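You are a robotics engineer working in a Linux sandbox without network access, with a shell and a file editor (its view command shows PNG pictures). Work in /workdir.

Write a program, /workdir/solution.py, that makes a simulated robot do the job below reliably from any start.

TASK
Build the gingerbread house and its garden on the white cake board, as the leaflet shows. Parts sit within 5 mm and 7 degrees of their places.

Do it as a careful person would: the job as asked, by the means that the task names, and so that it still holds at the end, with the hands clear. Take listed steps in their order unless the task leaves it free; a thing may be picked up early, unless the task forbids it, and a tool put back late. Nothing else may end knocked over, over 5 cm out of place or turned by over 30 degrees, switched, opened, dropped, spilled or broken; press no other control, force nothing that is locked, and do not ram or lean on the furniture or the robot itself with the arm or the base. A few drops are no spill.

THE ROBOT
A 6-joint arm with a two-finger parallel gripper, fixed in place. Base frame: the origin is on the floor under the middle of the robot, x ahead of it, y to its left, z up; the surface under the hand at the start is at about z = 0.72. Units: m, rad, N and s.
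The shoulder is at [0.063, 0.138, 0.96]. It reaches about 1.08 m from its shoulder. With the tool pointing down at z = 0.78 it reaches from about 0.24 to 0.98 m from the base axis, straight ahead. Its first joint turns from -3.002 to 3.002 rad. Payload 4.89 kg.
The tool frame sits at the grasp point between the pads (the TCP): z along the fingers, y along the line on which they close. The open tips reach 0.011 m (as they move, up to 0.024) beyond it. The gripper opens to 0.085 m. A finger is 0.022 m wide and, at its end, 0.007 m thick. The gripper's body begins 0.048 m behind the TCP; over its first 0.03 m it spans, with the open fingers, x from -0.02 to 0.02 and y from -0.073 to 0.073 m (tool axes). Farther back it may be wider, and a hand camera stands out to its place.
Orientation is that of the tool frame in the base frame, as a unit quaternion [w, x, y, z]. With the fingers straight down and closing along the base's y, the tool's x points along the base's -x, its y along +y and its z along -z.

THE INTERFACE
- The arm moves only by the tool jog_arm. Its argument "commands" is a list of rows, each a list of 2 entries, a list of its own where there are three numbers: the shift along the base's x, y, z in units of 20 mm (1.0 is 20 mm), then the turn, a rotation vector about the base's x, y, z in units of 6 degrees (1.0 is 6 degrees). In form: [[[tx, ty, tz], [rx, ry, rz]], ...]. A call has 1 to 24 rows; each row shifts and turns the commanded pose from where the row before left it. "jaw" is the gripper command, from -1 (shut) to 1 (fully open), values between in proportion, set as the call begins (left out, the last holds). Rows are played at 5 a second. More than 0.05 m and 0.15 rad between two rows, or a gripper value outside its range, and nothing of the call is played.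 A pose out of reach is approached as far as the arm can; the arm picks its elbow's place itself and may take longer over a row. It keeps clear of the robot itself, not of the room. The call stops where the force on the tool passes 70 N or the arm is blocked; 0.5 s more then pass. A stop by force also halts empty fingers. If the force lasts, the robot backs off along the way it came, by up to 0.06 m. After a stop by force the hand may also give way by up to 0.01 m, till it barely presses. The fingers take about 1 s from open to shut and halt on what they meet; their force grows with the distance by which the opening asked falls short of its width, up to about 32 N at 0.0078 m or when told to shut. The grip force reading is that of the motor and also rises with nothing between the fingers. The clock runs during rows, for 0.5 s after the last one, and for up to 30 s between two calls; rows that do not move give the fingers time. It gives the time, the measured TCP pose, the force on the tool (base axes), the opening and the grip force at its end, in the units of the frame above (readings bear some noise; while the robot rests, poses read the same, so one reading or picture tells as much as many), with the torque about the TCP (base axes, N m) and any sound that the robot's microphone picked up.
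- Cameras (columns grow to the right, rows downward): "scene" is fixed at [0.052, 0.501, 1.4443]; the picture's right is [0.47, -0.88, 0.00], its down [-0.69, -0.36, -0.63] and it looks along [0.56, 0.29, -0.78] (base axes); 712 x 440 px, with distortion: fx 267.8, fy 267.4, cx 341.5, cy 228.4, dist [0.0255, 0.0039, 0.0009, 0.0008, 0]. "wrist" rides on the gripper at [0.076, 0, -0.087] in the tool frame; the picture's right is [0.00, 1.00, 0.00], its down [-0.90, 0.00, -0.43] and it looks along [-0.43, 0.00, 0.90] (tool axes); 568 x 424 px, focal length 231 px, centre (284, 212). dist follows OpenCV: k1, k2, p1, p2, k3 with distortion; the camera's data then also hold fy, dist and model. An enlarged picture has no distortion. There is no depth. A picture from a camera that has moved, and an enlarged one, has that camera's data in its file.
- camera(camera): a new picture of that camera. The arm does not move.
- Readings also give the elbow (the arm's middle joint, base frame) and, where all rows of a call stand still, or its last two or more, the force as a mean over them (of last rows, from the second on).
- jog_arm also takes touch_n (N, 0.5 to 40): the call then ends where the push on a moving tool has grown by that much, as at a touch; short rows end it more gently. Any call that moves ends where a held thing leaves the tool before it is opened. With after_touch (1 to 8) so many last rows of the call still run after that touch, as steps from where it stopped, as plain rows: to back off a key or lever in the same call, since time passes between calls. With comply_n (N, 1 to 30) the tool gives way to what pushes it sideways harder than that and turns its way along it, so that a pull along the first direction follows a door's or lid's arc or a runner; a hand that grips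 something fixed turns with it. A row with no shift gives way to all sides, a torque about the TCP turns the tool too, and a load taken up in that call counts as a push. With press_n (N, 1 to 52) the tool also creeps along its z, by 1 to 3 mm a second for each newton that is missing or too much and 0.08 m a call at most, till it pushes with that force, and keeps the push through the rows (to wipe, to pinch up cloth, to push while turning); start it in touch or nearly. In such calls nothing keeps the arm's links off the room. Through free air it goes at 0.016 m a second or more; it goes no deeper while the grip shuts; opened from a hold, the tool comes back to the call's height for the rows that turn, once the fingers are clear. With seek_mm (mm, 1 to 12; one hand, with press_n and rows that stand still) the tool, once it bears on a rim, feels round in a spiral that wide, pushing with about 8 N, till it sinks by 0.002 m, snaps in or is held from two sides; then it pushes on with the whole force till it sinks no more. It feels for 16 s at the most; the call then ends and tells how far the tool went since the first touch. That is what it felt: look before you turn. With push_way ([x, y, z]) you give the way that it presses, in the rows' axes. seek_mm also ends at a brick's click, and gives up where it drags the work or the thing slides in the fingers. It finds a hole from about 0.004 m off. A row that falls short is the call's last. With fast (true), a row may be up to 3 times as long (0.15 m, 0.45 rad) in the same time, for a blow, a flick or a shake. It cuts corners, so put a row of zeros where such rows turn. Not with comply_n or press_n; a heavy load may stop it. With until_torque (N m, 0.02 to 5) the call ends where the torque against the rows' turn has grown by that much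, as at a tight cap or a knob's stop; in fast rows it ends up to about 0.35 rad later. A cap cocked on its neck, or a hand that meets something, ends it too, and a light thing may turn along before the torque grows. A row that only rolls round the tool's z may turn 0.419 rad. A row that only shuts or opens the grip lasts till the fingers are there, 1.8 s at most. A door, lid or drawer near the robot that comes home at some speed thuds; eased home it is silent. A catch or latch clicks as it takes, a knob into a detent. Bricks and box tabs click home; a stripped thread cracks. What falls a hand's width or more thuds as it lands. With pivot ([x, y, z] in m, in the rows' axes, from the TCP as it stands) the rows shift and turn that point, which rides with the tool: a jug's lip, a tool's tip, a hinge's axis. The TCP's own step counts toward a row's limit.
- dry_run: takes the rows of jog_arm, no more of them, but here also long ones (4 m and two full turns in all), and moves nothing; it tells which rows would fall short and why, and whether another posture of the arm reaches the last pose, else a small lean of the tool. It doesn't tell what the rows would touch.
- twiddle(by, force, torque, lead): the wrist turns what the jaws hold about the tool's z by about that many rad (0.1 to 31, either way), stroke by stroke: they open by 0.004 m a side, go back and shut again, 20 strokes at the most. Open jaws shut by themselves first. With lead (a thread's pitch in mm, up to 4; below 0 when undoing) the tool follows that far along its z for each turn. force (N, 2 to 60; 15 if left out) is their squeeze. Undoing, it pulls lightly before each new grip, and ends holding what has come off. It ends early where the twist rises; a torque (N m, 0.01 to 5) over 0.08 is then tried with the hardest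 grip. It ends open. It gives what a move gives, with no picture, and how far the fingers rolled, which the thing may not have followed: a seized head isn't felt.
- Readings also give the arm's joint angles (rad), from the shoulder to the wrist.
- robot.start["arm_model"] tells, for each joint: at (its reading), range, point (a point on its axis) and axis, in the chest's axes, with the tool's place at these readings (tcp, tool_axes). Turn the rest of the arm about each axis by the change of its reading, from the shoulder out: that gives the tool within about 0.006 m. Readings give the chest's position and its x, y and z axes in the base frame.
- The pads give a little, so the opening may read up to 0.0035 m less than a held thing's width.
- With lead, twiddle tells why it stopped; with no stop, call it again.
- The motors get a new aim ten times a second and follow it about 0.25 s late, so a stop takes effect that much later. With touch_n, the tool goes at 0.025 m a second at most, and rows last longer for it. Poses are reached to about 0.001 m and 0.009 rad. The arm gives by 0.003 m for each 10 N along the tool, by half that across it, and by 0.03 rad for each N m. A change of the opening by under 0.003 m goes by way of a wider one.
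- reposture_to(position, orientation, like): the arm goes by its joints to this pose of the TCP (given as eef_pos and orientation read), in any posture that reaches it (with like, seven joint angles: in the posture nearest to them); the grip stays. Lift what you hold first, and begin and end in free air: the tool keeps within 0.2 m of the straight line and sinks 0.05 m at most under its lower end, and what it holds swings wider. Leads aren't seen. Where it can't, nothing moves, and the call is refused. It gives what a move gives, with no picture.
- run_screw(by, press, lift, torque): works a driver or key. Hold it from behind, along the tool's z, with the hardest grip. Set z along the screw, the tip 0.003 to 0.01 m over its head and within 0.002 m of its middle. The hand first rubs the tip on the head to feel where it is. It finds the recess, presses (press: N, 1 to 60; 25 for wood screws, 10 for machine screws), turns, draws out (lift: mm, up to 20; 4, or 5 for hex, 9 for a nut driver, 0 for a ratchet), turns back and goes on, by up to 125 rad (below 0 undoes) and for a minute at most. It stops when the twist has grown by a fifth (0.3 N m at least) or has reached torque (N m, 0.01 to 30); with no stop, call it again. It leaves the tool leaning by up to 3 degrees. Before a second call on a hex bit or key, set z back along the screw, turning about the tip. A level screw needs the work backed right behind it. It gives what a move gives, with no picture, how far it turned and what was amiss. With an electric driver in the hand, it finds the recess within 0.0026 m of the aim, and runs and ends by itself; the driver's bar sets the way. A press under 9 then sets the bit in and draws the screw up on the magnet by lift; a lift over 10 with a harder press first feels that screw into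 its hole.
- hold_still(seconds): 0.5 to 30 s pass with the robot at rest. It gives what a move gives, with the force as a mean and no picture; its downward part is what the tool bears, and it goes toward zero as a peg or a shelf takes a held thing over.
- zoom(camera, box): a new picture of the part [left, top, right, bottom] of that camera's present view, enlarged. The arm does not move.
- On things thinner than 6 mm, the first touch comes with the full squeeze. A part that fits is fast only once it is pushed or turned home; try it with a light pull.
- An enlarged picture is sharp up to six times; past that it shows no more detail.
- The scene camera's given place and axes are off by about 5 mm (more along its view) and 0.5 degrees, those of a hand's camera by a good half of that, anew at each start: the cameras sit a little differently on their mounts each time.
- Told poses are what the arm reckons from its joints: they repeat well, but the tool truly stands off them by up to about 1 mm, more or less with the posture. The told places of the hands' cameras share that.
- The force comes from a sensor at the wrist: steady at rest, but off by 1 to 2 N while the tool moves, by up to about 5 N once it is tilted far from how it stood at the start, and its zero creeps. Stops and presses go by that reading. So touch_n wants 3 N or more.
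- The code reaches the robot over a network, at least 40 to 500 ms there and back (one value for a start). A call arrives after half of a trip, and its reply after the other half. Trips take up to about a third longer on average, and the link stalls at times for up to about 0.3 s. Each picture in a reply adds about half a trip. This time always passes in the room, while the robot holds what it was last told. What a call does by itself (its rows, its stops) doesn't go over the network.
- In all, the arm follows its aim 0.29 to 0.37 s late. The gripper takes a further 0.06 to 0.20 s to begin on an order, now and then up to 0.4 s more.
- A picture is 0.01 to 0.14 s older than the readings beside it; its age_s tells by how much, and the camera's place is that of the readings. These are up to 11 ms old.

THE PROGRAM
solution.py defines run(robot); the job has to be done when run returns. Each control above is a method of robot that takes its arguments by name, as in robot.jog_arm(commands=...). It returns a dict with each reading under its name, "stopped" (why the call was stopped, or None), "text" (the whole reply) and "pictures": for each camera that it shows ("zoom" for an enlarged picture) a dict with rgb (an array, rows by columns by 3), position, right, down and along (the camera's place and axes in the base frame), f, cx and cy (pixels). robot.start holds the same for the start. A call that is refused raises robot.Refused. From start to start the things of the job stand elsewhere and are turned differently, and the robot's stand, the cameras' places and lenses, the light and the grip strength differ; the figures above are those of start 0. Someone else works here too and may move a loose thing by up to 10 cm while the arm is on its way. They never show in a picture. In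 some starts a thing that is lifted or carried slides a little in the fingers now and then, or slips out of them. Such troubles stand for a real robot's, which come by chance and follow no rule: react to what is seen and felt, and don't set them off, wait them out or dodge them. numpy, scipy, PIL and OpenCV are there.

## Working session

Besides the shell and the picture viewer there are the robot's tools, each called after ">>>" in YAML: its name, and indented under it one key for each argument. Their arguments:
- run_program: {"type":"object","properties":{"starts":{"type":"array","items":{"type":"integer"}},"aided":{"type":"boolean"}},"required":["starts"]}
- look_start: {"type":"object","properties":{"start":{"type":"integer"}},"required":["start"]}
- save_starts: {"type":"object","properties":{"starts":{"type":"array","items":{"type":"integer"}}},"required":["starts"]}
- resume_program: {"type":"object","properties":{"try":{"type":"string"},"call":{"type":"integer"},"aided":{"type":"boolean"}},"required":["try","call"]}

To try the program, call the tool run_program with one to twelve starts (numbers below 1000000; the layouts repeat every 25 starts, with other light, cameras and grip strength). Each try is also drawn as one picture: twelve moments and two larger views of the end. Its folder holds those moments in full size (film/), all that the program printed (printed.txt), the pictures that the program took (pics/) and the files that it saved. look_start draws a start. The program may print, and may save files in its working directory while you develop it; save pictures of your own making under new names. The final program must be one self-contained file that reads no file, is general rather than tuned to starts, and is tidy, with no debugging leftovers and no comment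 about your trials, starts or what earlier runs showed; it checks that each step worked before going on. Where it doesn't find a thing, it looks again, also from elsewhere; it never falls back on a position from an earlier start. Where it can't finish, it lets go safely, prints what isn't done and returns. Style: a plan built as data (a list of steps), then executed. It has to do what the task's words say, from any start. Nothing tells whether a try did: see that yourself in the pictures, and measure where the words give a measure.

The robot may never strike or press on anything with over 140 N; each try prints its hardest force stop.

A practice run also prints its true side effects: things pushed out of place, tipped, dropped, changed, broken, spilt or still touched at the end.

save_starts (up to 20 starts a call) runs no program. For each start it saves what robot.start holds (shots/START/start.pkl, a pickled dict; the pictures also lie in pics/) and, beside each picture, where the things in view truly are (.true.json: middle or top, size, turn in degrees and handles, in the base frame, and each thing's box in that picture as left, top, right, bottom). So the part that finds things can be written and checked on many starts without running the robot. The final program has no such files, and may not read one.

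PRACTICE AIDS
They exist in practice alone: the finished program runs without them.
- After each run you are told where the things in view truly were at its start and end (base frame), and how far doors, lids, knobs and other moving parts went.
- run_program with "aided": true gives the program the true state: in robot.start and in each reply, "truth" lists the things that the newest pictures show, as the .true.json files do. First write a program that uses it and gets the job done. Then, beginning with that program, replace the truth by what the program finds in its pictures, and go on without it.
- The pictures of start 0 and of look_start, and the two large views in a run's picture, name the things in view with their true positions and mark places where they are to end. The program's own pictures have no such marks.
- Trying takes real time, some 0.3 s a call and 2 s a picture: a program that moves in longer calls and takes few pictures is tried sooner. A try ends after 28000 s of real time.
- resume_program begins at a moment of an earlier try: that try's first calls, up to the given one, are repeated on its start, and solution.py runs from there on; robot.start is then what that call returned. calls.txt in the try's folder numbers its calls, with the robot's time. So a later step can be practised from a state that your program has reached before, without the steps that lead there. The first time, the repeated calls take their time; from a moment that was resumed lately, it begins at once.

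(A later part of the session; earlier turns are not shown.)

```bash
cd /workdir; wc -l src/*.py solution.py; ls runs | tail -5; cat dev/mk.sh; cat dev/spy.py
```

```text
   204 src/a_geometry.py
   104 src/b_parts.py
    81 src/b_robot.py
   318 src/c_vision.py
   107 src/d_arm.py
   191 src/e_scene.py
   279 src/f_find.py
   153 src/g_look.py
   184 src/h_grasp.py
   277 src/i_job.py
  2030 solution.py
  3928 total
022_start300
022_start325
022_start400
022_start500
022_start525
#!/bin/bash
# mk.sh exp.py : solution.py = src + experiment
cd /workdir; cat src/*.py "$@" > solution.py; python3 -c "import ast;ast.parse(open('/workdir/solution.py').read())"


# ================================================================ SPY (development only)
import pickle, time, traceback, warnings
warnings.filterwarnings('ignore',message='Gimbal')
T0=time.time()
class Abort(Exception): pass
LOG=open('log.txt','w'); EVENTS=[]; STATE=dict(pic=0,calls=0,b=None)
def log(*a):
    print(*a,file=LOG); LOG.flush()
def r3(v,k=1e3,n=1): return (np.asarray(v)*k).round(n).tolist()
def shw(T): return r3(T[:3,3]), np.degrees(Rotation.from_matrix(T[:3,:3]).as_euler('xyz')).round(1).tolist()
def dif(a,b,at=(0,0,0)):
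    return r3(carry(b,at)-carry(a,at),1e3,2), np.degrees(step_between(a,b)[3:]).round(1).tolist()
def wrap(owner,name):
    def deco(f):
        old=getattr(owner,name) if isinstance(owner,type) else owner[name]
        def new(*a,**k): return f(old,*a,**k)
        if isinstance(owner,type): setattr(owner,name,new)
        else: owner[name]=new
        return new
    return deco
def snapshot(b):
    sc=b.scene; ld=getattr(b,'load',None)
    return dict(things=[(t.shape.name,t.pose.copy(),t.state) for t in list(sc.furniture.values())+sc.parts],wall=sc.wall,top=sc.top,
                seat=b.arm.lens.seat,mount=b.arm.lens.mount,white=b.arm.lens.white,calls=STATE['calls'],pic=STATE['pic'],aim=b.arm.aim,
                load=ld and (ld.shape.name,PINCHES[ld.shape].index(ld.pinch),ld.pose,ld.source))
def event(kind,**k):
    EVENTS.append(dict(kind=kind,**snapshot(STATE['b']),**k))
def dump(): pickle.dump(EVENTS,open('events.pkl','wb'))
@wrap(Surveyor,'__init__')
def _(old,self,robot):
    STATE['b']=self; old(self,robot)
@wrap(Arm,'note')
def _(old,self,reply):
    old(self,reply)
    if reply is not self.robot.start: STATE['calls']+=1
    if STATE['calls']>900 or time.time()-T0>3300: raise Abort('cap')
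    for l in reply['text'].split('\n'):
        if 'heard' in l: log('      !!',l)
@wrap(Arm,'follow')
def _(old,self,poses,**o):
    r=old(self,poses,**o)
    if r or (o and o.get('jaw') not in (1,-1)): log('      c%d t%.0f follow'%(STATE['calls'],self.reply['clock']),len(poses),{k:(round((v+1)*42.5,1) if k=='jaw' else v) for k,v in o.items()},'z %.1f'%(self.pose[2,3]*1e3),'F',self.force.round(1).tolist(),'open %.1f sq %.1f'%(self.opening*1e3,self.squeeze),(r or '')[:90])
    return r
@wrap(Arm,'picture')
def _(old,self,*a,**k):
    v=old(self,*a,**k); STATE['pic']+=1; STATE['calls']+=1; v.index=STATE['pic']; v.call=STATE['calls']; v.opening=self.opening
    return v
def vinfo(views): return [(v.call,v.opening) for v in views]
@wrap(Surveyor,'survey')
def _(old,self):
    t=time.process_time()
    try: old(self)
    finally:
        sc=self.scene; log('SURVEY done c%d t%.0f cpu %.0f'%(STATE['calls'],self.arm.reply['clock'],time.process_time()-t),'seat',r3(offset(np.eye(4),self.arm.lens.seat)),'white',self.arm.lens.white.round(2),'missing',[s.name for s in KIT if sc.missing(s)],'wall',sc.wall is not None and shw(sc.wall))
        for t in list(sc.furniture.values())+sc.parts: log('    ',t.shape.name,r3(t.middle),shw(t.pose)[1])
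        event('survey'); dump()
@wrap(Surveyor,'search_round')
def _(old,self,point,radius):
    n=len(self.scene.parts); r=old(self,point,radius)
    log('   search_round c%d'%STATE['calls'],r3(point,1e3,0),round(radius,2),'found',[(p.shape.name,r3(p.middle,1e3,0)) for p in self.scene.parts[n:]],'leads',len(r)); return r
@wrap(Surveyor,'sight')
def _(old,self,thing,*a,**k):
    STATE['sighted']=old(self,thing,*a,**k); return STATE['sighted']
@wrap(globals(),'refit')
def _(old,scene,thing,views,slack,reaches,hidden=None):
    f=old(scene,thing,views,slack,reaches,hidden); m=f.merit
    if hidden is None:
        log('   refit c%d'%views[0].call,thing.shape.name,'merit %.2f fill %.2f n %d/%d'%(m,f.fill,f.count,f.sought),'moved',*dif(thing.pose,f.pose,thing.shape.body))
        event('refit',name=thing.shape.name,views=vinfo(views),prior=thing.pose,fitted=f.pose,slack=slack,reaches=reaches)
    return f
@wrap(globals(),'next_transfer')
def _(old,scene,thing,goal,stops=2):
    t=time.process_time(); tr=old(scene,thing,goal,stops)
    if stops==2:
        if tr:
            a,b=thing.pose@tr.hold,tr.goal@tr.hold
            log('   plan cpu %.1f'%(time.process_time()-t),'from',r3(thing.middle,1e3,0),'up %.2f'%thing.pose[2,2],'lean %.0f>%.0f cost %.2f'%(angle_between(a[:3,2],-UP)/DEG,angle_between(b[:3,2],-UP)/DEG,tr.cost),'hold',*shw(tr.hold),'PARK' if np.linalg.norm(tr.goal[:3,3]-goal[:3,3])>MM else '')
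        else: log('   plan NONE cpu %.1f'%(time.process_time()-t)); event('noplan',name=thing.shape.name,prior=thing.pose,goal=goal)
    return tr
@wrap(globals(),'fit_shape')
def _(old,*a,**k):
    f=old(*a,**k); STATE['fit']=f; return f
@wrap(globals(),'fit_board')
def _(old,*a,**k):
    f=old(*a,**k); STATE['fitb']=f; return f
@wrap(Builder,'sight_load')
def _(old,self,*a,**k):
    ld=self.load; before=ld.pose; v=old(self,*a,**k); f=STATE['fit']; T=self.arm.pose
    log('   load c%d share %.2f n %d'%(v.call,f.share,f.count),'grip pt',r3(carry(ld.pose,ld.pinch.spots.mean(0))-carry(before,ld.pinch.spots.mean(0)),1e3,2),'turn(tool)',np.degrees(step_between(before,ld.pose)[3:]).round(1).tolist(),'foot(world)',dif(T@before,T@ld.pose)[0])
    event('load',name=ld.shape.name,views=vinfo([v]),prior=T@before,fitted=T@ld.pose)
    return v
@wrap(Builder,'track_board')
def _(old,self,view,*a,**k):
    before=self.scene.board; r=old(self,view,*a,**k); f=STATE['fitb']
    log('   board c%d share %.2f n %d'%(view.call,f.share,f.count),*dif(before,self.scene.board),r)
    event('board',views=vinfo([view]),prior=before,fitted=self.scene.board)
    return r
@wrap(Builder,'release')
def _(old,self,*a,**k):
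    st=STATE.get('step'); now=self.arm.pose@self.load.pose
    if st: log('   release: on board',*shw(inverse(self.scene.board)@now),'off',*dif(nearest_spin(st.shape,self.scene.board@st.place,now),now))
    return old(self,*a,**k)
@wrap(Builder,'check')
def _(old,self,step,thing,*a,**k):
    r=old(self,step,thing,*a,**k); f=STATE['sighted'][0]; d,an=error_of(thing.shape,f.pose,self.scene.board@step.place)
    log('   CHECK',step.name,r,'%.1f mm %.1f deg'%(d*1e3,an/DEG),*shw(inverse(self.scene.board)@f.pose)); return r
@wrap(Builder,'attempt')
def _(old,self,step,*a,**k):
    STATE['step']=step
    log('STEP',step.name,'c%d t%.0f real %.0f'%(STATE['calls'],self.arm.reply['clock'],time.time()-T0)); event('attempt',step=step.name); dump()
    try: return old(self,step,*a,**k)
    except (Trouble,self.arm.robot.Refused) as e:
        log('   TROUBLE',type(e).__name__,e); raise
@wrap(Builder,'build')
def _(old,self,step):
    why=old(self,step)
    if why: raise Abort(step.name+': '+why)
@wrap(Surveyor,'hunt')
def _(old,self,leads,shapes):
    if STATE.get('step'): self.sweeps_left=min(self.sweeps_left,STATE.get('sweeps',0))
    return old(self,leads,shapes)
@wrap(globals(),'run')
def _(old,robot):
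    t=time.time()
    try: old(robot)
    except Abort as e: log('ABORT',e); print('ABORT',e)
    except Exception:
        log(traceback.format_exc()); print(traceback.format_exc()[-400:])
    finally:
        log('END c%d t%.0f real %.0f'%(STATE['calls'],STATE['b'].arm.reply['clock'],time.time()-t)); event('end'); dump()
```

```bash
cd /workdir; cat src/i_job.py
```

```text
# ---------------------------------------------------------------- the job

@dataclass(eq=False)
class Step:
    name: str
    shape: Shape
    place: np.ndarray       # the part's pose on the cake board
    socket: float = 0.0     # how far it sinks into a slot, hole or well
    needs: tuple = ()       # the steps whose parts it rests on


def seat(name, shape, x, y, socket, yaw=0):
    return Step(name, shape, shift(x * MM, y * MM, -socket * MM) @ turn(0, 0, yaw * DEG), socket * MM)


def roof(name, side):
    place = shift(0, 35 * MM, RIDGE * MM) @ turn(0, side * PITCH, 0) @ shift(side * 37.5 * MM, 0, 0)
    return Step(name, ROOF, place, needs=("back gable", "front gable"))


def tree_tip(name, x, foot):
    return Step(name, TIP, shift(x * MM, -30 * MM, 0) @ turn(0, 0, np.pi / 2), 23 * MM, (foot,))


PLAN = [
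    seat("back gable", GABLE, 0, 78, SLOT_DEEP),
    seat("front gable", GABLE, 0, -8, SLOT_DEEP),
    seat("left wall", WALL, -47, 35, SLOT_DEEP, 90),
    seat("right wall", WALL, 47, 35, SLOT_DEEP, 90),
    roof("left roof", -1),
    roof("right roof", 1),
    Step("chimney", CHIMNEY, shift(0, 35 * MM, 86.5 * MM), needs=("left roof", "right roof")),
    seat("left lollipop", LOLLIPOP, -112, 75, HOLE_DEEP),
    seat("right lollipop", LOLLIPOP, 112, 75, HOLE_DEEP),
    seat("left tree foot", FOOT, -106, -30, SLOT_DEEP),
    seat("right tree foot", FOOT, 106, -30, SLOT_DEEP),
    tree_tip("left tree tip", -106, "left tree foot"),
    tree_tip("right tree tip", 106, "right tree foot"),
    seat("red gumdrop", GUMDROPS["red"], -22, -50, WELL_DEEP),
    seat("yellow gumdrop", GUMDROPS["yellow"], 22, -50, WELL_DEEP),
    seat("orange gumdrop", GUMDROPS["orange"], -22, -88, WELL_DEEP),
    seat("purple gumdrop", GUMDROPS["purple"], 22, -88, WELL_DEEP),
    seat("left fence", FENCE, -85, -92, SLOT_DEEP),
    seat("right fence", FENCE, 85, -92, SLOT_DEEP),
]


def nearest_spin(shape, goal, pose):
    """The goal, spun to the likeness of it that is nearest to a pose."""
    if shape.round:
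        return frame(swing(pose[:3, 2], goal[:3, 2])[:3, :3] @ pose[:3, :3], goal[:3, 3])
    return min((goal @ spin for spin in spins(shape)), key=lambda spun: np.linalg.norm(offset(spun, pose)[3:]))


def error_of(shape, pose, goal):
    """How far a part's middle is from where it would be at the goal, and by what angle it is turned."""
    goal = nearest_spin(shape, goal, pose)
    return np.linalg.norm(carry(pose, shape.middle) - carry(goal, shape.middle)), np.linalg.norm(offset(goal, pose)[3:])


@dataclass
class Load:
    """What the hand holds."""
    shape: Shape
    pinch: Pinch
    pose: np.ndarray        # in the tool's frame
    source: np.ndarray      # where it was taken from

    @property
    def points(self):
        return carry(self.pose, self.shape.sketch)


class Builder(Surveyor):
    """Carries out the steps."""

    def __init__(self, robot):
        super().__init__(robot)
        self.load, self.done = None, {}

    def build(self, step):
        """Gets a part into the step's place; returns None, or why it could not."""
        why = "its part did not come to sit right"
        if not all(name in self.done for name in step.needs):
            return "what it rests on is not there"
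        for _ in range(7):
            try:
                if self.attempt(step):
                    return None
            except (Trouble, self.arm.robot.Refused) as trouble:
                why = str(trouble)
                with suppress(Trouble, self.arm.robot.Refused):
                    self.recover()
        return why

    def attempt(self, step):
        """Takes a part to the step's place, or to a stop on the way there; returns whether the step is done."""
        thing, transfer = self.choose(step)
        final = error_of(step.shape, transfer.goal, self.scene.board @ step.place)[0] < MM
        self.take(thing, transfer)
        thing = self.put(transfer.goal, step if final else None)
        return final and self.check(step, thing)

    def choose(self, step):
        """A loose part for the step, freshly seen, and the way to take it."""
        scene, goal = self.scene, self.scene.board @ step.place
        if not scene.loose(step.shape) and scene.missing(step.shape):
            self.hunt([], [step.shape])
        for thing in sorted(scene.loose(step.shape), key=lambda part: (
                np.linalg.norm(part.middle - goal[:3, 3]) > 0.1, np.linalg.norm(part.middle - AXIS))):
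            found, _ = self.sight(thing, slack_of((4, 4, 1), 5), 0.5)
            if found.merit < 0.5:
                self.lose(thing)
                raise Trouble("its part was not where it had been")
            thing.pose = found.pose
            transfer = next_transfer(scene, thing.squared(), goal)
            if transfer:
                return thing, transfer
        raise Trouble("no part for it can be found and reached")

    def lose(self, thing):
        """Forgets where a part was and searches for it, first nearby."""
        self.scene.parts.remove(thing)
        self.hunt(self.search_round(thing.middle, 0.11 + thing.shape.radius / 2), [thing.shape])

    def take(self, thing, transfer):
        arm, scene, pinch = self.arm, self.scene, transfer.pinch
        back = shift(0, 0, -stand_off(thing.shape, transfer))
        arm.ready(pinch.open)
        self.travel(thing.pose @ transfer.hold @ back)
        view = arm.picture(np.vstack([thing.corners, disc(thing.middle, 0.025)]))
        found = refit(scene, thing, [view], slack_of((1.5, 1.5, 0.4), (1, 1, 2)), (3, 1.5, 0.6))
        if found.merit < 0.25 and found.share < 0.5:
            raise Trouble("its part was not under the hand")
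        thing.pose = nearest_spin(thing.shape, found.pose, thing.pose)
        grasp = thing.pose @ transfer.hold
        arm.follow([grasp @ back])
        if arm.go(grasp, 4 * MM, touch_n=5):
            if np.linalg.norm(step_between(arm.pose, grasp)[:3]) > 2.5 * MM:
                arm.go(grasp @ back, 0.01)
                raise Trouble("the fingers met something")
            arm.follow([moved(arm.aim, 0.7 * MM * UP)])
        arm.grip(pinch.shut)
        if arm.crash or not self.holds(pinch) or arm.opening > pinch.width + 3 * MM:
            thing.state = "broken" if arm.crash else "loose"
            arm.grip(pinch.open)
            arm.go(grasp @ back, 0.01)
            raise Trouble("the fingers did not get hold of its part")
        scene.parts.remove(thing)
        self.load = Load(thing.shape, pinch, inverse(transfer.hold), thing.pose)
        if arm.go(moved(arm.aim, (Obstacles(scene).lift_to_clear(thing.shape, thing.pose) + 0.012) * UP), 5 * MM):
            raise Trouble(arm.stopped)

    def holds(self, pinch):
        return self.arm.squeeze > 1.2 and self.arm.opening > pinch.width - 3.5 * MM

    def sight_load(self, goal, radius, loosely):
        """A picture of the load and what is under it; mends the load's pose in the hand and returns the view."""
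        arm, load = self.arm, self.load
        if not self.holds(load.pinch):
            raise Trouble("its part slipped out of the fingers")
        held = Thing(load.shape, arm.pose @ load.pose)
        view = arm.picture(np.vstack([held.corners, disc(carry(goal, load.shape.middle * (1, 1, 0)), radius)]), 1.05)
        held.pose = arm.pose @ load.pose
        about = frame(arm.pose[:3, :3], carry(held.pose, load.pinch.spots.mean(0)))
        play = load.pinch.play
        slack = slack_of((2, 0.6, 2), (play, 4, play)) if loosely else slack_of((0.7, 0.4, 0.7), (play / 2, 1, play / 2))
        found = fit_shape(load.shape, held.pose, [view], slack, (6, 4, 2, 1, 0.4) if loosely else (2, 1, 0.4),
                          {view: view.hand}, about=about)
        if found.good(0.35, 8):
            load.pose = inverse(arm.pose) @ found.pose
        return view

    def track_board(self, view, loosely):
        """Mends the cake board's pose from a view; returns False if it plainly is not where it was."""
        scene = self.scene
        hidden = scene.hidden(view)
        if self.load:
            hidden |= cv2.dilate(view.silhouette(self.load.shape.solids, view.tool @ self.load.pose), np.ones((7, 7), np.uint8))
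        slack = slack_of((2, 2, 0.6), (0.1, 0.1, 0.5)) if loosely else slack_of((0.8, 0.8, 0.3), (0.1, 0.1, 0.15))
        found = fit_board(scene.board, [view], slack, (3, 1.5, 0.6) if loosely else (1.5, 0.6), {view: hidden})
        if found.good(0.4, 8):
            scene.move_board(found.pose)
        return found.sought < 40 or found.share > 0.25

    def put(self, goal, step=None):
        """Sets the load down at a goal, which rides on the cake board if it is a step's; returns the thing."""
        arm, scene, load = self.arm, self.scene, self.load
        on_board, socket = inverse(scene.board) @ goal, step.socket if step else 0.0
        lift = Obstacles(scene).lift_to_clear(load.shape, goal)

        def over(height):
            """The aim that brings the load so high over its goal."""
            now = arm.pose @ load.pose
            wanted = nearest_spin(load.shape, scene.board @ on_board if step else goal, now)
            return moved(wanted, height * UP) @ inverse(now) @ arm.aim

        def height():
            return arm.aim[2, 3] - over(0)[2, 3]

        self.travel(moved(goal, (lift + 0.018) * UP) @ inverse(load.pose), load.points)
        for tries in range(4):
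            view = self.sight_load(goal, 0.09, True)
            if step and not self.track_board(view, True):
                raise Trouble("the cake board was not where it had been")
            arm.go(over(lift + 0.015), 0.01, 0.06)
            if not arm.go(over(lift + 4 * MM), 2.5 * MM, touch_n=4):
                if socket:
                    self.track_board(self.sight_load(goal, 0.04, False), False)
                    arm.follow([over(lift + 3 * MM)])
                arm.go(over(-4 * MM), 1.5 * MM, touch_n=3)
                if socket and 2 * MM < height() < lift + 2 * MM and self.holds(load.pinch):
                    arm.follow([arm.aim] * 3, press_n=4, seek_mm=2 + tries, push_way=[0, 0, -1])
            if height() < min(max(3 * MM, socket / 2), 7 * MM):
                return self.release()
            arm.go(moved(arm.aim, (lift + 0.018 - height()) * UP), 5 * MM)
        raise Trouble("its part would not go into its place")

    def release(self):
        """Opens the fingers and draws them back; returns the thing that was held."""
        arm, load = self.arm, self.load
        thing = Thing(load.shape, arm.pose @ load.pose)
        self.scene.parts.append(thing)
        self.load = None
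        arm.grip(load.pinch.open)
        arm.go(arm.aim @ shift(0, 0, -stand_off(load.shape, Transfer(load.pinch, inverse(load.pose), thing.pose, 0))), 8 * MM)
        return thing

    def check(self, step, thing):
        """Looks whether a part sits in the step's place, and notes it."""
        scene = self.scene
        thing.pose, thing.state = nearest_spin(step.shape, scene.board @ step.place, thing.pose), "placed"
        found, view = self.sight(thing, slack_of(2, 3), 0.42)
        self.track_board(view, True)
        distance, angle = error_of(step.shape, found.pose, scene.board @ step.place)
        if distance < 4 * MM and angle < 6 * DEG if found.merit > 0.42 else found.fill > 0.85:
            self.done[step.name] = thing
            return True
        thing.state = "loose"
        self.done.pop(step.name, None)
        if found.merit > 0.42:
            thing.pose = found.pose
        else:
            self.lose(thing)
        return False

    def recover(self):
        """After trouble: gets the hand empty and free."""
        arm, load = self.arm, self.load
        if load is None:
            return
        arm.follow([arm.aim])
        if self.holds(load.pinch):
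            self.put(load.source)
            return
        self.load = None
        thing = Thing(load.shape, arm.pose @ load.pose)
        self.scene.parts.append(thing)
        arm.go(moved(arm.aim, 0.03 * UP))
        self.lose(thing)


def run(robot):
    builder = Builder(robot)
    try:
        builder.survey()
    except Trouble as trouble:
        print(f"Nothing is built: {trouble}.")
        return
    faults = {step: builder.build(step) for step in PLAN}
    for step, why in faults.items():
        if why:
            print(f"Not done: {step.name} ({why}).")
    if not any(faults.values()):
        print("The house and its garden are built.")
```

```bash
cd /workdir; cat src/a_geometry.py src/b_parts.py src/b_robot.py
```

```text
"""Builds the gingerbread house and its garden on the slotted cake board.

The hand camera finds the board and every part by fitting their known shapes to its pictures.
PLAN lists the leaflet's steps; each is planned against a model of the table, carried out and checked.
"""
from contextlib import suppress
from dataclasses import dataclass
from functools import lru_cache
from itertools import combinations, product

import cv2
import numpy as np
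from scipy.ndimage import gaussian_filter1d
from scipy.optimize import least_squares
from scipy.spatial import ConvexHull, cKDTree
from scipy.spatial.transform import Rotation

MM = 0.001
DEG = np.pi / 180
UP = np.array([0.0, 0.0, 1.0])


class Trouble(Exception):
    """A move or a look did not go as it should."""


# ---------------------------------------------------------------- poses (4 x 4 matrices)

def frame(axes=None, origin=(0, 0, 0)):
    pose = np.eye(4)
    if axes is not None:
        pose[:3, :3] = axes
    pose[:3, 3] = origin
    return pose


def shift(x, y, z):
    return frame(origin=(x, y, z))


def turn(x, y, z):
    return frame(Rotation.from_rotvec([x, y, z]).as_matrix())


def inverse(pose):
    return frame(pose[:3, :3].T, -pose[:3, :3].T @ pose[:3, 3])


def carry(pose, points):
    return np.asarray(points) @ pose[:3, :3].T + pose[:3, 3]


def moved(pose, by):
    return shift(*by) @ pose


def nudged(pose, step):
    """The pose after a shift and a turn (six numbers) in its own axes."""
    return pose @ shift(*step[:3]) @ turn(*step[3:])


def offset(start, end):
    """The step that nudges start to end."""
    between = inverse(start) @ end
    return np.r_[between[:3, 3], Rotation.from_matrix(between[:3, :3]).as_rotvec()]


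def unit(vectors):
    return vectors / np.maximum(np.linalg.norm(vectors, axis=-1, keepdims=True), 1e-12)


def angle_between(a, b):
    return float(np.arccos(np.clip(unit(a) @ unit(b), -1, 1)))


def heading(vector):
    return float(np.arctan2(vector[1], vector[0]))


def level(angle):
    return np.array([np.cos(angle), np.sin(angle), 0.0])


def wrapped(angle):
    return (angle + np.pi) % (2 * np.pi) - np.pi


def swing(a, b):
    """The smallest turn that takes direction a to direction b."""
    return turn(*(unit(np.cross(a, b)) * angle_between(a, b)))


def scattered(points, count):
    """So many of the points, as far from each other as may be."""
    chosen, gaps = [], np.linalg.norm(points - points.mean(0), axis=1)
    for _ in range(min(count, len(points))):
        chosen.append(gaps.argmax())
        reach = np.linalg.norm(points - points[chosen[-1]], axis=1)
        gaps = np.minimum(gaps, reach) if len(chosen) > 1 else reach
    return points[chosen]


# ---------------------------------------------------------------- solids

class Solid:
    """A closed surface through a stack of rings, all of one colour."""

    def __init__(self, rings, colour):
        rings = np.asarray(rings, float) * MM
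        axis = unit(rings[-1].mean(0) - rings[0].mean(0))
        if np.cross(rings[0], np.roll(rings[0], -1, 0)).sum(0) @ axis < 0:
            rings = rings[:, ::-1]
        count, around = rings.shape[:2]
        index = np.arange(count * around).reshape(count, around)
        after = np.roll(index, -1, 1)
        self.colour, self.points, self.caps = colour, rings.reshape(-1, 3), (index[0], index[-1])
        self.quads = np.stack([index[:-1], after[:-1], after[1:], index[1:]], -1).reshape(-1, 4)
        corners = self.points[self.quads]
        sides = unit(np.cross(corners[:, 2] - corners[:, 0], corners[:, 3] - corners[:, 1]))
        self.normals = np.vstack([sides, -axis, axis])
        self.middles = np.vstack([corners.mean(1), rings[0].mean(0), rings[-1].mean(0)])
        faces = np.vstack([np.full(around, len(sides)), index[:-1], np.full(around, len(sides) + 1)])
        along_rings = np.stack([index, after, faces[1:], faces[:-1]], -1)
        across_rings = np.stack([index[1:], index[:-1], index[:-1], np.roll(index[:-1], 1, 1)], -1)
        self.edges = np.vstack([along_rings.reshape(-1, 4), across_rings.reshape(-1, 4)])

    def facing(self, eye):
        return np.einsum("ij,ij->i", self.normals, eye - self.middles) > 0

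    def rim(self, eye):
        """The ends of the edges that part the seen side from the hidden one, all in one sense."""
        seen = self.facing(eye)
        left, right = seen[self.edges[:, 2]], seen[self.edges[:, 3]]
        ends = np.where(left[:, None], self.edges[:, :2], self.edges[:, 1::-1])[left != right]
        return self.points[ends[:, 0]], self.points[ends[:, 1]]

    def paint(self, mask, pixels, eye):
        seen = self.facing(eye)
        fixed = np.round(np.clip(pixels - 0.5, -4000, 4000) * 16).astype(np.int32)
        for quad in self.quads[seen[:-2]]:
            cv2.fillConvexPoly(mask, fixed[quad], 1, shift=4)
        for cap, shown in zip(self.caps, seen[-2:]):
            if shown:
                cv2.fillPoly(mask, [fixed[cap]], 1, shift=4)

    def cloud(self, gap):
        """Points all over the surface, about gap apart."""
        def ticks(length):
            return np.linspace(0, 1, int(length / gap) + 2)

        points = []
        for a, b, c, d in self.points[self.quads]:
            s, t = ticks(np.linalg.norm(b - a))[:, None, None], ticks(np.linalg.norm(d - a))[None, :, None]
            points.append(((a + s * (b - a)) * (1 - t) + (d + s * (c - d)) * t).reshape(-1, 3))
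        flat = np.argsort(abs(self.normals[-1]))[:2]
        for cap in self.caps:
            ring = self.points[cap]
            low, high = ring.min(0), ring.max(0)
            grid = np.stack(np.meshgrid(*[np.arange(a, b + 1e-9, gap) for a, b in zip(low, high)]), -1).reshape(-1, 3)
            contour = (ring[:, flat] / MM).astype(np.float32)
            points.append(grid[[cv2.pointPolygonTest(contour, tuple(p[flat] / MM), False) >= 0 for p in grid]])
        points = np.vstack(points)
        return points[np.unique(np.round(points / (0.6 * gap)), axis=0, return_index=True)[1]]


def inset(outline, by):
    """A polygon drawn in by so much on every side."""
    along = unit(np.roll(outline, -1, 0) - outline)
    inward = along[:, ::-1] * [-1, 1] * np.sign(cv2.contourArea(outline.astype(np.float32), True))
    before = np.roll(inward, 1, 0)
    return outline + by * (inward + before) / np.maximum(1 + (inward * before).sum(1), 0.6)[:, None]


def slab(outline, low, high, colour, bevel=0.0):
    """An outline in x and y, from z = low to high (mm)."""
    outline = np.asarray(outline, float)
    layers = [(bevel, low), (0, low + bevel), (0, high - bevel), (bevel, high)] if bevel else [(0, low), (0, high)]
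    return Solid([np.c_[inset(outline, by), np.full(len(outline), z)] for by, z in layers], colour)


def upright(half_outline, thickness, colour, bevel=0.5):
    """A symmetric outline in x and z, given by its right half from the bottom up, so thick in y (mm)."""
    outline = list(half_outline) + [(-x, z) for x, z in reversed(half_outline) if x]
    flat = slab(outline, -thickness / 2, thickness / 2, colour, bevel)
    return Solid(flat.points.reshape(-1, len(outline), 3)[..., [0, 2, 1]] / MM, colour)


def circle(radius, at=(0, 0), corners=24):
    angles = np.arange(corners) * 2 * np.pi / corners
    return np.c_[np.cos(angles), np.sin(angles)] * radius + at


def rectangle(length, width, at=(0, 0), corner=0.0):
    signs = np.array([(1, 1), (-1, 1), (-1, -1), (1, -1)])
    middles = signs * (length / 2 - corner, width / 2 - corner) + at
    if not corner:
        return middles
    arcs = np.tile(circle(corner, corners=16), (2, 1))
    return np.vstack([middle + arcs[4 * k:4 * k + 5] for k, middle in enumerate(middles)])


def lathe(profile, colour, at=(0, 0)):
    """A round solid from (radius, z) pairs (mm)."""
    return Solid([np.c_[circle(radius, at), np.full(24, z)] for radius, z in profile], colour)


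# ---------------------------------------------------------------- the kit (mm)

BOARD_THICK, TRAY_THICK, RAIL_HIGH = 18 * MM, 9 * MM, 9 * MM
SLOT_DEEP, SLOT_WIDE, HOLE_DEEP, WELL_DEEP = 14, 6.65, 13, 5
PITCH = 40 * DEG
RIDGE = 105 - SLOT_DEEP

SLOTS = ([rectangle(100.7, SLOT_WIDE, (0, y)) for y in (-8, 78)]
         + [rectangle(SLOT_WIDE, 70.7, (x, 35)) for x in (-47, 47)]
         + [rectangle(26.7, SLOT_WIDE, (x, -30)) for x in (-106, 106)]
         + [rectangle(60.7, SLOT_WIDE, (x, -92)) for x in (-85, 85)])
HOLES = [circle(2.96, (x, 75), 12) for x in (-112, 112)]
WELLS = [circle(9.77, (x, y), 16) for x in (-22, 22) for y in (-50, -88)]
BOARD_EDGE = rectangle(280, 220, corner=20)
TRAY_EDGE = rectangle(260, 280, corner=16)
RACK_GROOVES, MAT_GROOVES = [(236, 0, y) for y in (-110, -45, 30, 105)], [(144, -46, 105)]     # length, x, y


def rails(grooves):
    return [slab(rectangle(length, 6, (x, y + side)), 0, RAIL_HIGH / MM, None)
            for length, x, y in grooves for side in (-6.75, 6.75)]


def down_the_middle(grooves, gap):
    """Points along grooves, in metres."""
    return np.array([(x + along, y, 0) for length, x, y in grooves for along in np.arange(15 - length / 2, length / 2 - 14, gap)]) * MM


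@dataclass(eq=False)
class Shape:
    """A kind of thing. Its origin is the middle of its underside; boards have theirs on top."""
    name: str
    solids: list
    flat: bool = False      # a biscuit that stands in a slot
    round: bool = False     # the same all round its z

    def __post_init__(self):
        self.colour = self.solids[0].colour
        self.corners = np.vstack([solid.points for solid in self.solids])
        self.high = self.corners[:, 2].max()
        self.middle = (self.corners.min(0) + self.corners.max(0)) / 2
        self.body = (self.solids[0].points.min(0) + self.solids[0].points.max(0)) / 2
        self.radius = np.linalg.norm(self.corners - self.middle, axis=1).max()
        self.clouds = [solid.cloud(3 * MM if np.ptp(solid.points, axis=0).max() < 0.25 else 0.03) for solid in self.solids]
        self.cloud = np.vstack(self.clouds)
        self.sketch = scattered(self.cloud, 120)


def biscuit(name, colour, half_outline):
    return Shape(name, [upright(half_outline, 6, colour)], flat=True)


def gumdrop(colour):
    profile = [(7.8, 0), (8.9, 1.3), (8.9, 12.5), (7.7, 15.9), (5.8, 18.7), (0.5, 20)]
    return Shape(colour + " gumdrop", [lathe(profile, colour)], round=True)


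GABLE = biscuit("gable", "brown", [(50, 0), (50, 38.2), (57.9, 44.8), (69.2, 58.3), (63.7, 63.1), (57.5, 56.7),
                                    (0, 105)])
WALL = biscuit("wall", "brown", [(35, 0), (35, 14), (39, 14), (39, 60)])
FENCE = biscuit("fence", "brown", [(30, 0), (30, 37.1), (22.5, 44), (15, 37.1), (7.5, 44), (0, 37.1)])
FOOT = biscuit("tree foot", "green", [(13, 0), (13, 20.5), (24.7, 20.5), (12.7, 38.5), (19.7, 38.5), (9.7, 55.5),
                                      (13.5, 55.5), (8, 67), (3.4, 67), (3.4, 43.2)])
TIP = biscuit("tree tip", "green", [(0, 29.3), (3.4, 29.3), (3.4, 0), (13, 0), (13, 6.2), (25, 6.2), (12.7, 24.5),
                                    (19.7, 24.5), (9.8, 41.5), (14.7, 41.5), (5.8, 59.5), (8.7, 59.5), (0, 75)])
ROOF = Shape("roof", [slab(rectangle(74, 120), 0, 6, "brown", 0.6),
                      lathe([(9, 6), (9, 17), (7.5, 19)], "red")])
CHIMNEY = Shape("chimney", [upright([(0, 12.8), (16.9, 0), (16.9, 39)], 22.3, "brown", 0.3),
                            slab(rectangle(33.9, 22.4), 39, 43.2, "white", 0.6)])
BALL, BALL_AT = 11, 61
LOLLIPOP = Shape("lollipop", [lathe([(BALL * np.sin(a), BALL_AT - BALL * np.cos(a))
                                     for a in np.linspace(0.2, 3.1, 13)], "pink"),
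                              lathe([(2, 0), (2.5, 0.5), (2.5, 49.4)], "white")], round=True)
GUMDROPS = {colour: gumdrop(colour) for colour in ("red", "yellow", "orange", "purple")}
KIT = {GABLE: 2, WALL: 2, ROOF: 2, CHIMNEY: 1, LOLLIPOP: 2, FOOT: 2, TIP: 2, FENCE: 2, **dict.fromkeys(GUMDROPS.values(), 1)}

BOARD = Shape("cake board", [slab(BOARD_EDGE, -BOARD_THICK / MM, 0, "white")])
RACK = Shape("cream board", [slab(TRAY_EDGE, -TRAY_THICK / MM, 0, "white")] + rails(RACK_GROOVES))
MAT = Shape("pink board", [slab(TRAY_EDGE, -TRAY_THICK / MM, 0, "mat")] + rails(MAT_GROOVES)
            + [lathe([(8.5, 0), (8.5, 16)], None, (x, 105)) for x in (58, 111)])
GROOVES = {RACK: RACK_GROOVES, MAT: MAT_GROOVES}
LEAFLET = Shape("leaflet", [upright([(210, 0), (210, 297)], 4, "white", 0)])
LEAFLET_LEAN = 26 * DEG

# The ways in which each part can rest: how it is tipped from upright, and the angle after which a turn repeats it.
ON_FACE, ON_SIDE, ON_HEAD = turn(np.pi / 2, 0, 0), turn(0, np.pi / 2, 0), turn(np.pi, 0, 0)
RESTS = {shape: [(np.eye(4), np.pi), (ON_FACE, 2 * np.pi)] for shape in (GABLE, WALL, FOOT, TIP, FENCE)}
RESTS[ROOF] = [(np.eye(4), np.pi)]
RESTS[CHIMNEY] = [(np.eye(4), np.pi), (ON_FACE, 2 * np.pi), (ON_SIDE, 2 * np.pi), (ON_HEAD, np.pi)]
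RESTS[LOLLIPOP] = [(turn(0, np.arccos((BALL - 2.5) / BALL_AT), 0), 2 * np.pi)]
RESTS.update({shape: [(np.eye(4), 0), (ON_SIDE, 2 * np.pi)] for shape in GUMDROPS.values()})


def resting(shape, tipped):
    """The pose of a shape that lies so on z = 0, with the middle of its coloured body over the origin."""
    middle = carry(tipped, shape.body)
    return shift(-middle[0], -middle[1], -carry(tipped, shape.corners)[:, 2].min()) @ tipped


def spins(shape):
    """The turns that leave a shape as it was."""
    return [turn(0, 0, angle) for angle in np.arange(0, 360, 15 if shape.round else 180) * DEG]


# ---------------------------------------------------------------- the robot's shape

CAMERA = frame(Rotation.from_matrix(np.array([[0, -0.9026, -0.4305], [1, 0, 0], [0, -0.4305, 0.9026]])).as_matrix(),
               (0.0765, 0, -0.0866))
WIDE_FOCAL, WIDE_SIZE = 231.1, np.array([568, 424])
POINT_DOWN = frame(np.diag([-1.0, 1.0, -1.0]))
FULL_OPENING = 85 * MM


def tip_reach(opening):
    """How far the fingertips stand beyond the TCP; they swing forward as they shut."""
    return np.sqrt((57.5 * MM) ** 2 - (opening / 2 - 5.5 * MM) ** 2) - 33 * MM


@lru_cache(maxsize=64)
def gripper_balls(opening):
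    """Balls (x, y, z, radius in the tool's frame) that fill out the fingers, their links and the palm."""
    half, tip = opening / 2 / MM, tip_reach(opening) / MM
    lever = 0.8 * (1 - opening / FULL_OPENING)
    pivot, knuckle = (half + 7.7, tip - 44.5), (half + 25.7, tip - 51)
    crank = (30.6 + 31.7 * np.cos(lever - 0.12), -83.5 + 31.7 * np.sin(lever - 0.12))
    links = [((half + 3.75, tip - 3.75), (half + 3.75, tip - 34), 11, 3.75),
             ((half + 10.5, tip - 15), (half + 11, tip - 42), 8, 3.75),
             (pivot, knuckle, 15, 6), (pivot, (13.2, -77.5), 19.5, 6.5), (knuckle, crank, 15, 6),
             (crank, (30.6, -83.5), 15, 7), ((28, -78), (0, -78), 30, 12)]
    balls = []
    for start, end, wide, radius in links:
        for y, z in np.linspace(start, end, int(np.linalg.norm(np.subtract(end, start)) / radius / 1.2) + 2):
            for x in np.linspace(radius - wide, wide - radius, int((wide - radius) / radius / 0.65) + 2):
                balls += [(x, y, z, radius), (x, -y, z, radius)]
    return np.array(balls) * MM


@lru_cache(maxsize=64)
def hand_balls(opening):
    """The gripper's balls, with the fingertips' corners, the camera and the wrist."""
    corners = [(x * 11 * MM, y * (opening / 2 + out), tip_reach(opening), 0)
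               for x in (-1, 1) for y in (-1, 1) for out in (0, 7 * MM)]
    body = [(83, 0, -100, 33), (52, 0, -112, 24), (0, 0, -102, 43), (0, 0, -130, 43), (0, 0, -165, 48),
            (0, 0, -205, 50), (0, 0, -245, 55), (0, 0, -275, 50)]
    return np.vstack([gripper_balls(opening), corners, np.array(body) * MM])


AXIS, SHOULDER_HIGH = np.array([0.06, 0.0, 0.0]), 0.96
UPPER_ARM, FOREARM, SIDEWAYS, WRIST, HAND = 0.425, 0.392, 0.134, 0.1, 0.2421
JOINT_RANGE = np.array([(-2.9, 2.9), (-1.6, 1.9), (0.25, 2.6), (-1.05, 4.6), (0.5, 2.64), (-2.93, 2.93)])


def skeleton(joints):
    """The tool's pose at six joint angles, and the chain of joints from the shoulder to the hand."""
    base, shoulder, elbow, pitch, yaw, roll = joints
    ahead, side = level(base), level(base + np.pi / 2)
    chain = [AXIS + SHOULDER_HIGH * UP]
    for length, lean in ((UPPER_ARM, shoulder), (FOREARM, shoulder + elbow)):
        chain.append(chain[-1] + length * (np.sin(lean) * ahead + np.cos(lean) * UP))
    droop = shoulder + elbow - pitch
    link = np.cos(droop) * ahead - np.sin(droop) * UP
    chain += [chain[-1] + SIDEWAYS * side, chain[-1] + SIDEWAYS * side + WRIST * link]
    z = np.cos(yaw) * side + np.sin(yaw) * np.cross(side, link)
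    x = -np.cos(roll) * link - np.sin(roll) * np.cross(z, link)
    return frame(np.column_stack([x, np.cross(z, x), z]), chain[-1] + HAND * z), np.array(chain)


def joints_for(tool):
    """The six joint angles that reach a pose with the elbow up, or None."""
    x, z = tool[:3, 0], tool[:3, 2]
    hub = tool[:3, 3] - HAND * z - AXIS - SHOULDER_HIGH * UP
    out = np.hypot(*hub[:2])
    if out < 2 * SIDEWAYS:
        return None
    base = heading(hub) - np.arcsin(SIDEWAYS / out)
    ahead, side = level(base), level(base + np.pi / 2)
    link = unit(np.cross(z, side))
    far, high = (hub - WRIST * link) @ ahead, hub[2] - WRIST * link[2]
    elbow = np.arccos(np.clip((far ** 2 + high ** 2 - UPPER_ARM ** 2 - FOREARM ** 2) / (2 * UPPER_ARM * FOREARM), -1, 1))
    shoulder = np.arctan2(far, high) - np.arctan2(FOREARM * np.sin(elbow), UPPER_ARM + FOREARM * np.cos(elbow))
    joints = np.array([base, shoulder, elbow, shoulder + elbow - np.arctan2(-link[2], link @ ahead),
                       np.arccos(np.clip(z @ side, -1, 1)), np.arctan2(np.cross(x, link) @ z, -link @ x)])
    return joints if ((joints > JOINT_RANGE[:, 0]) & (joints < JOINT_RANGE[:, 1])).all() else None
```

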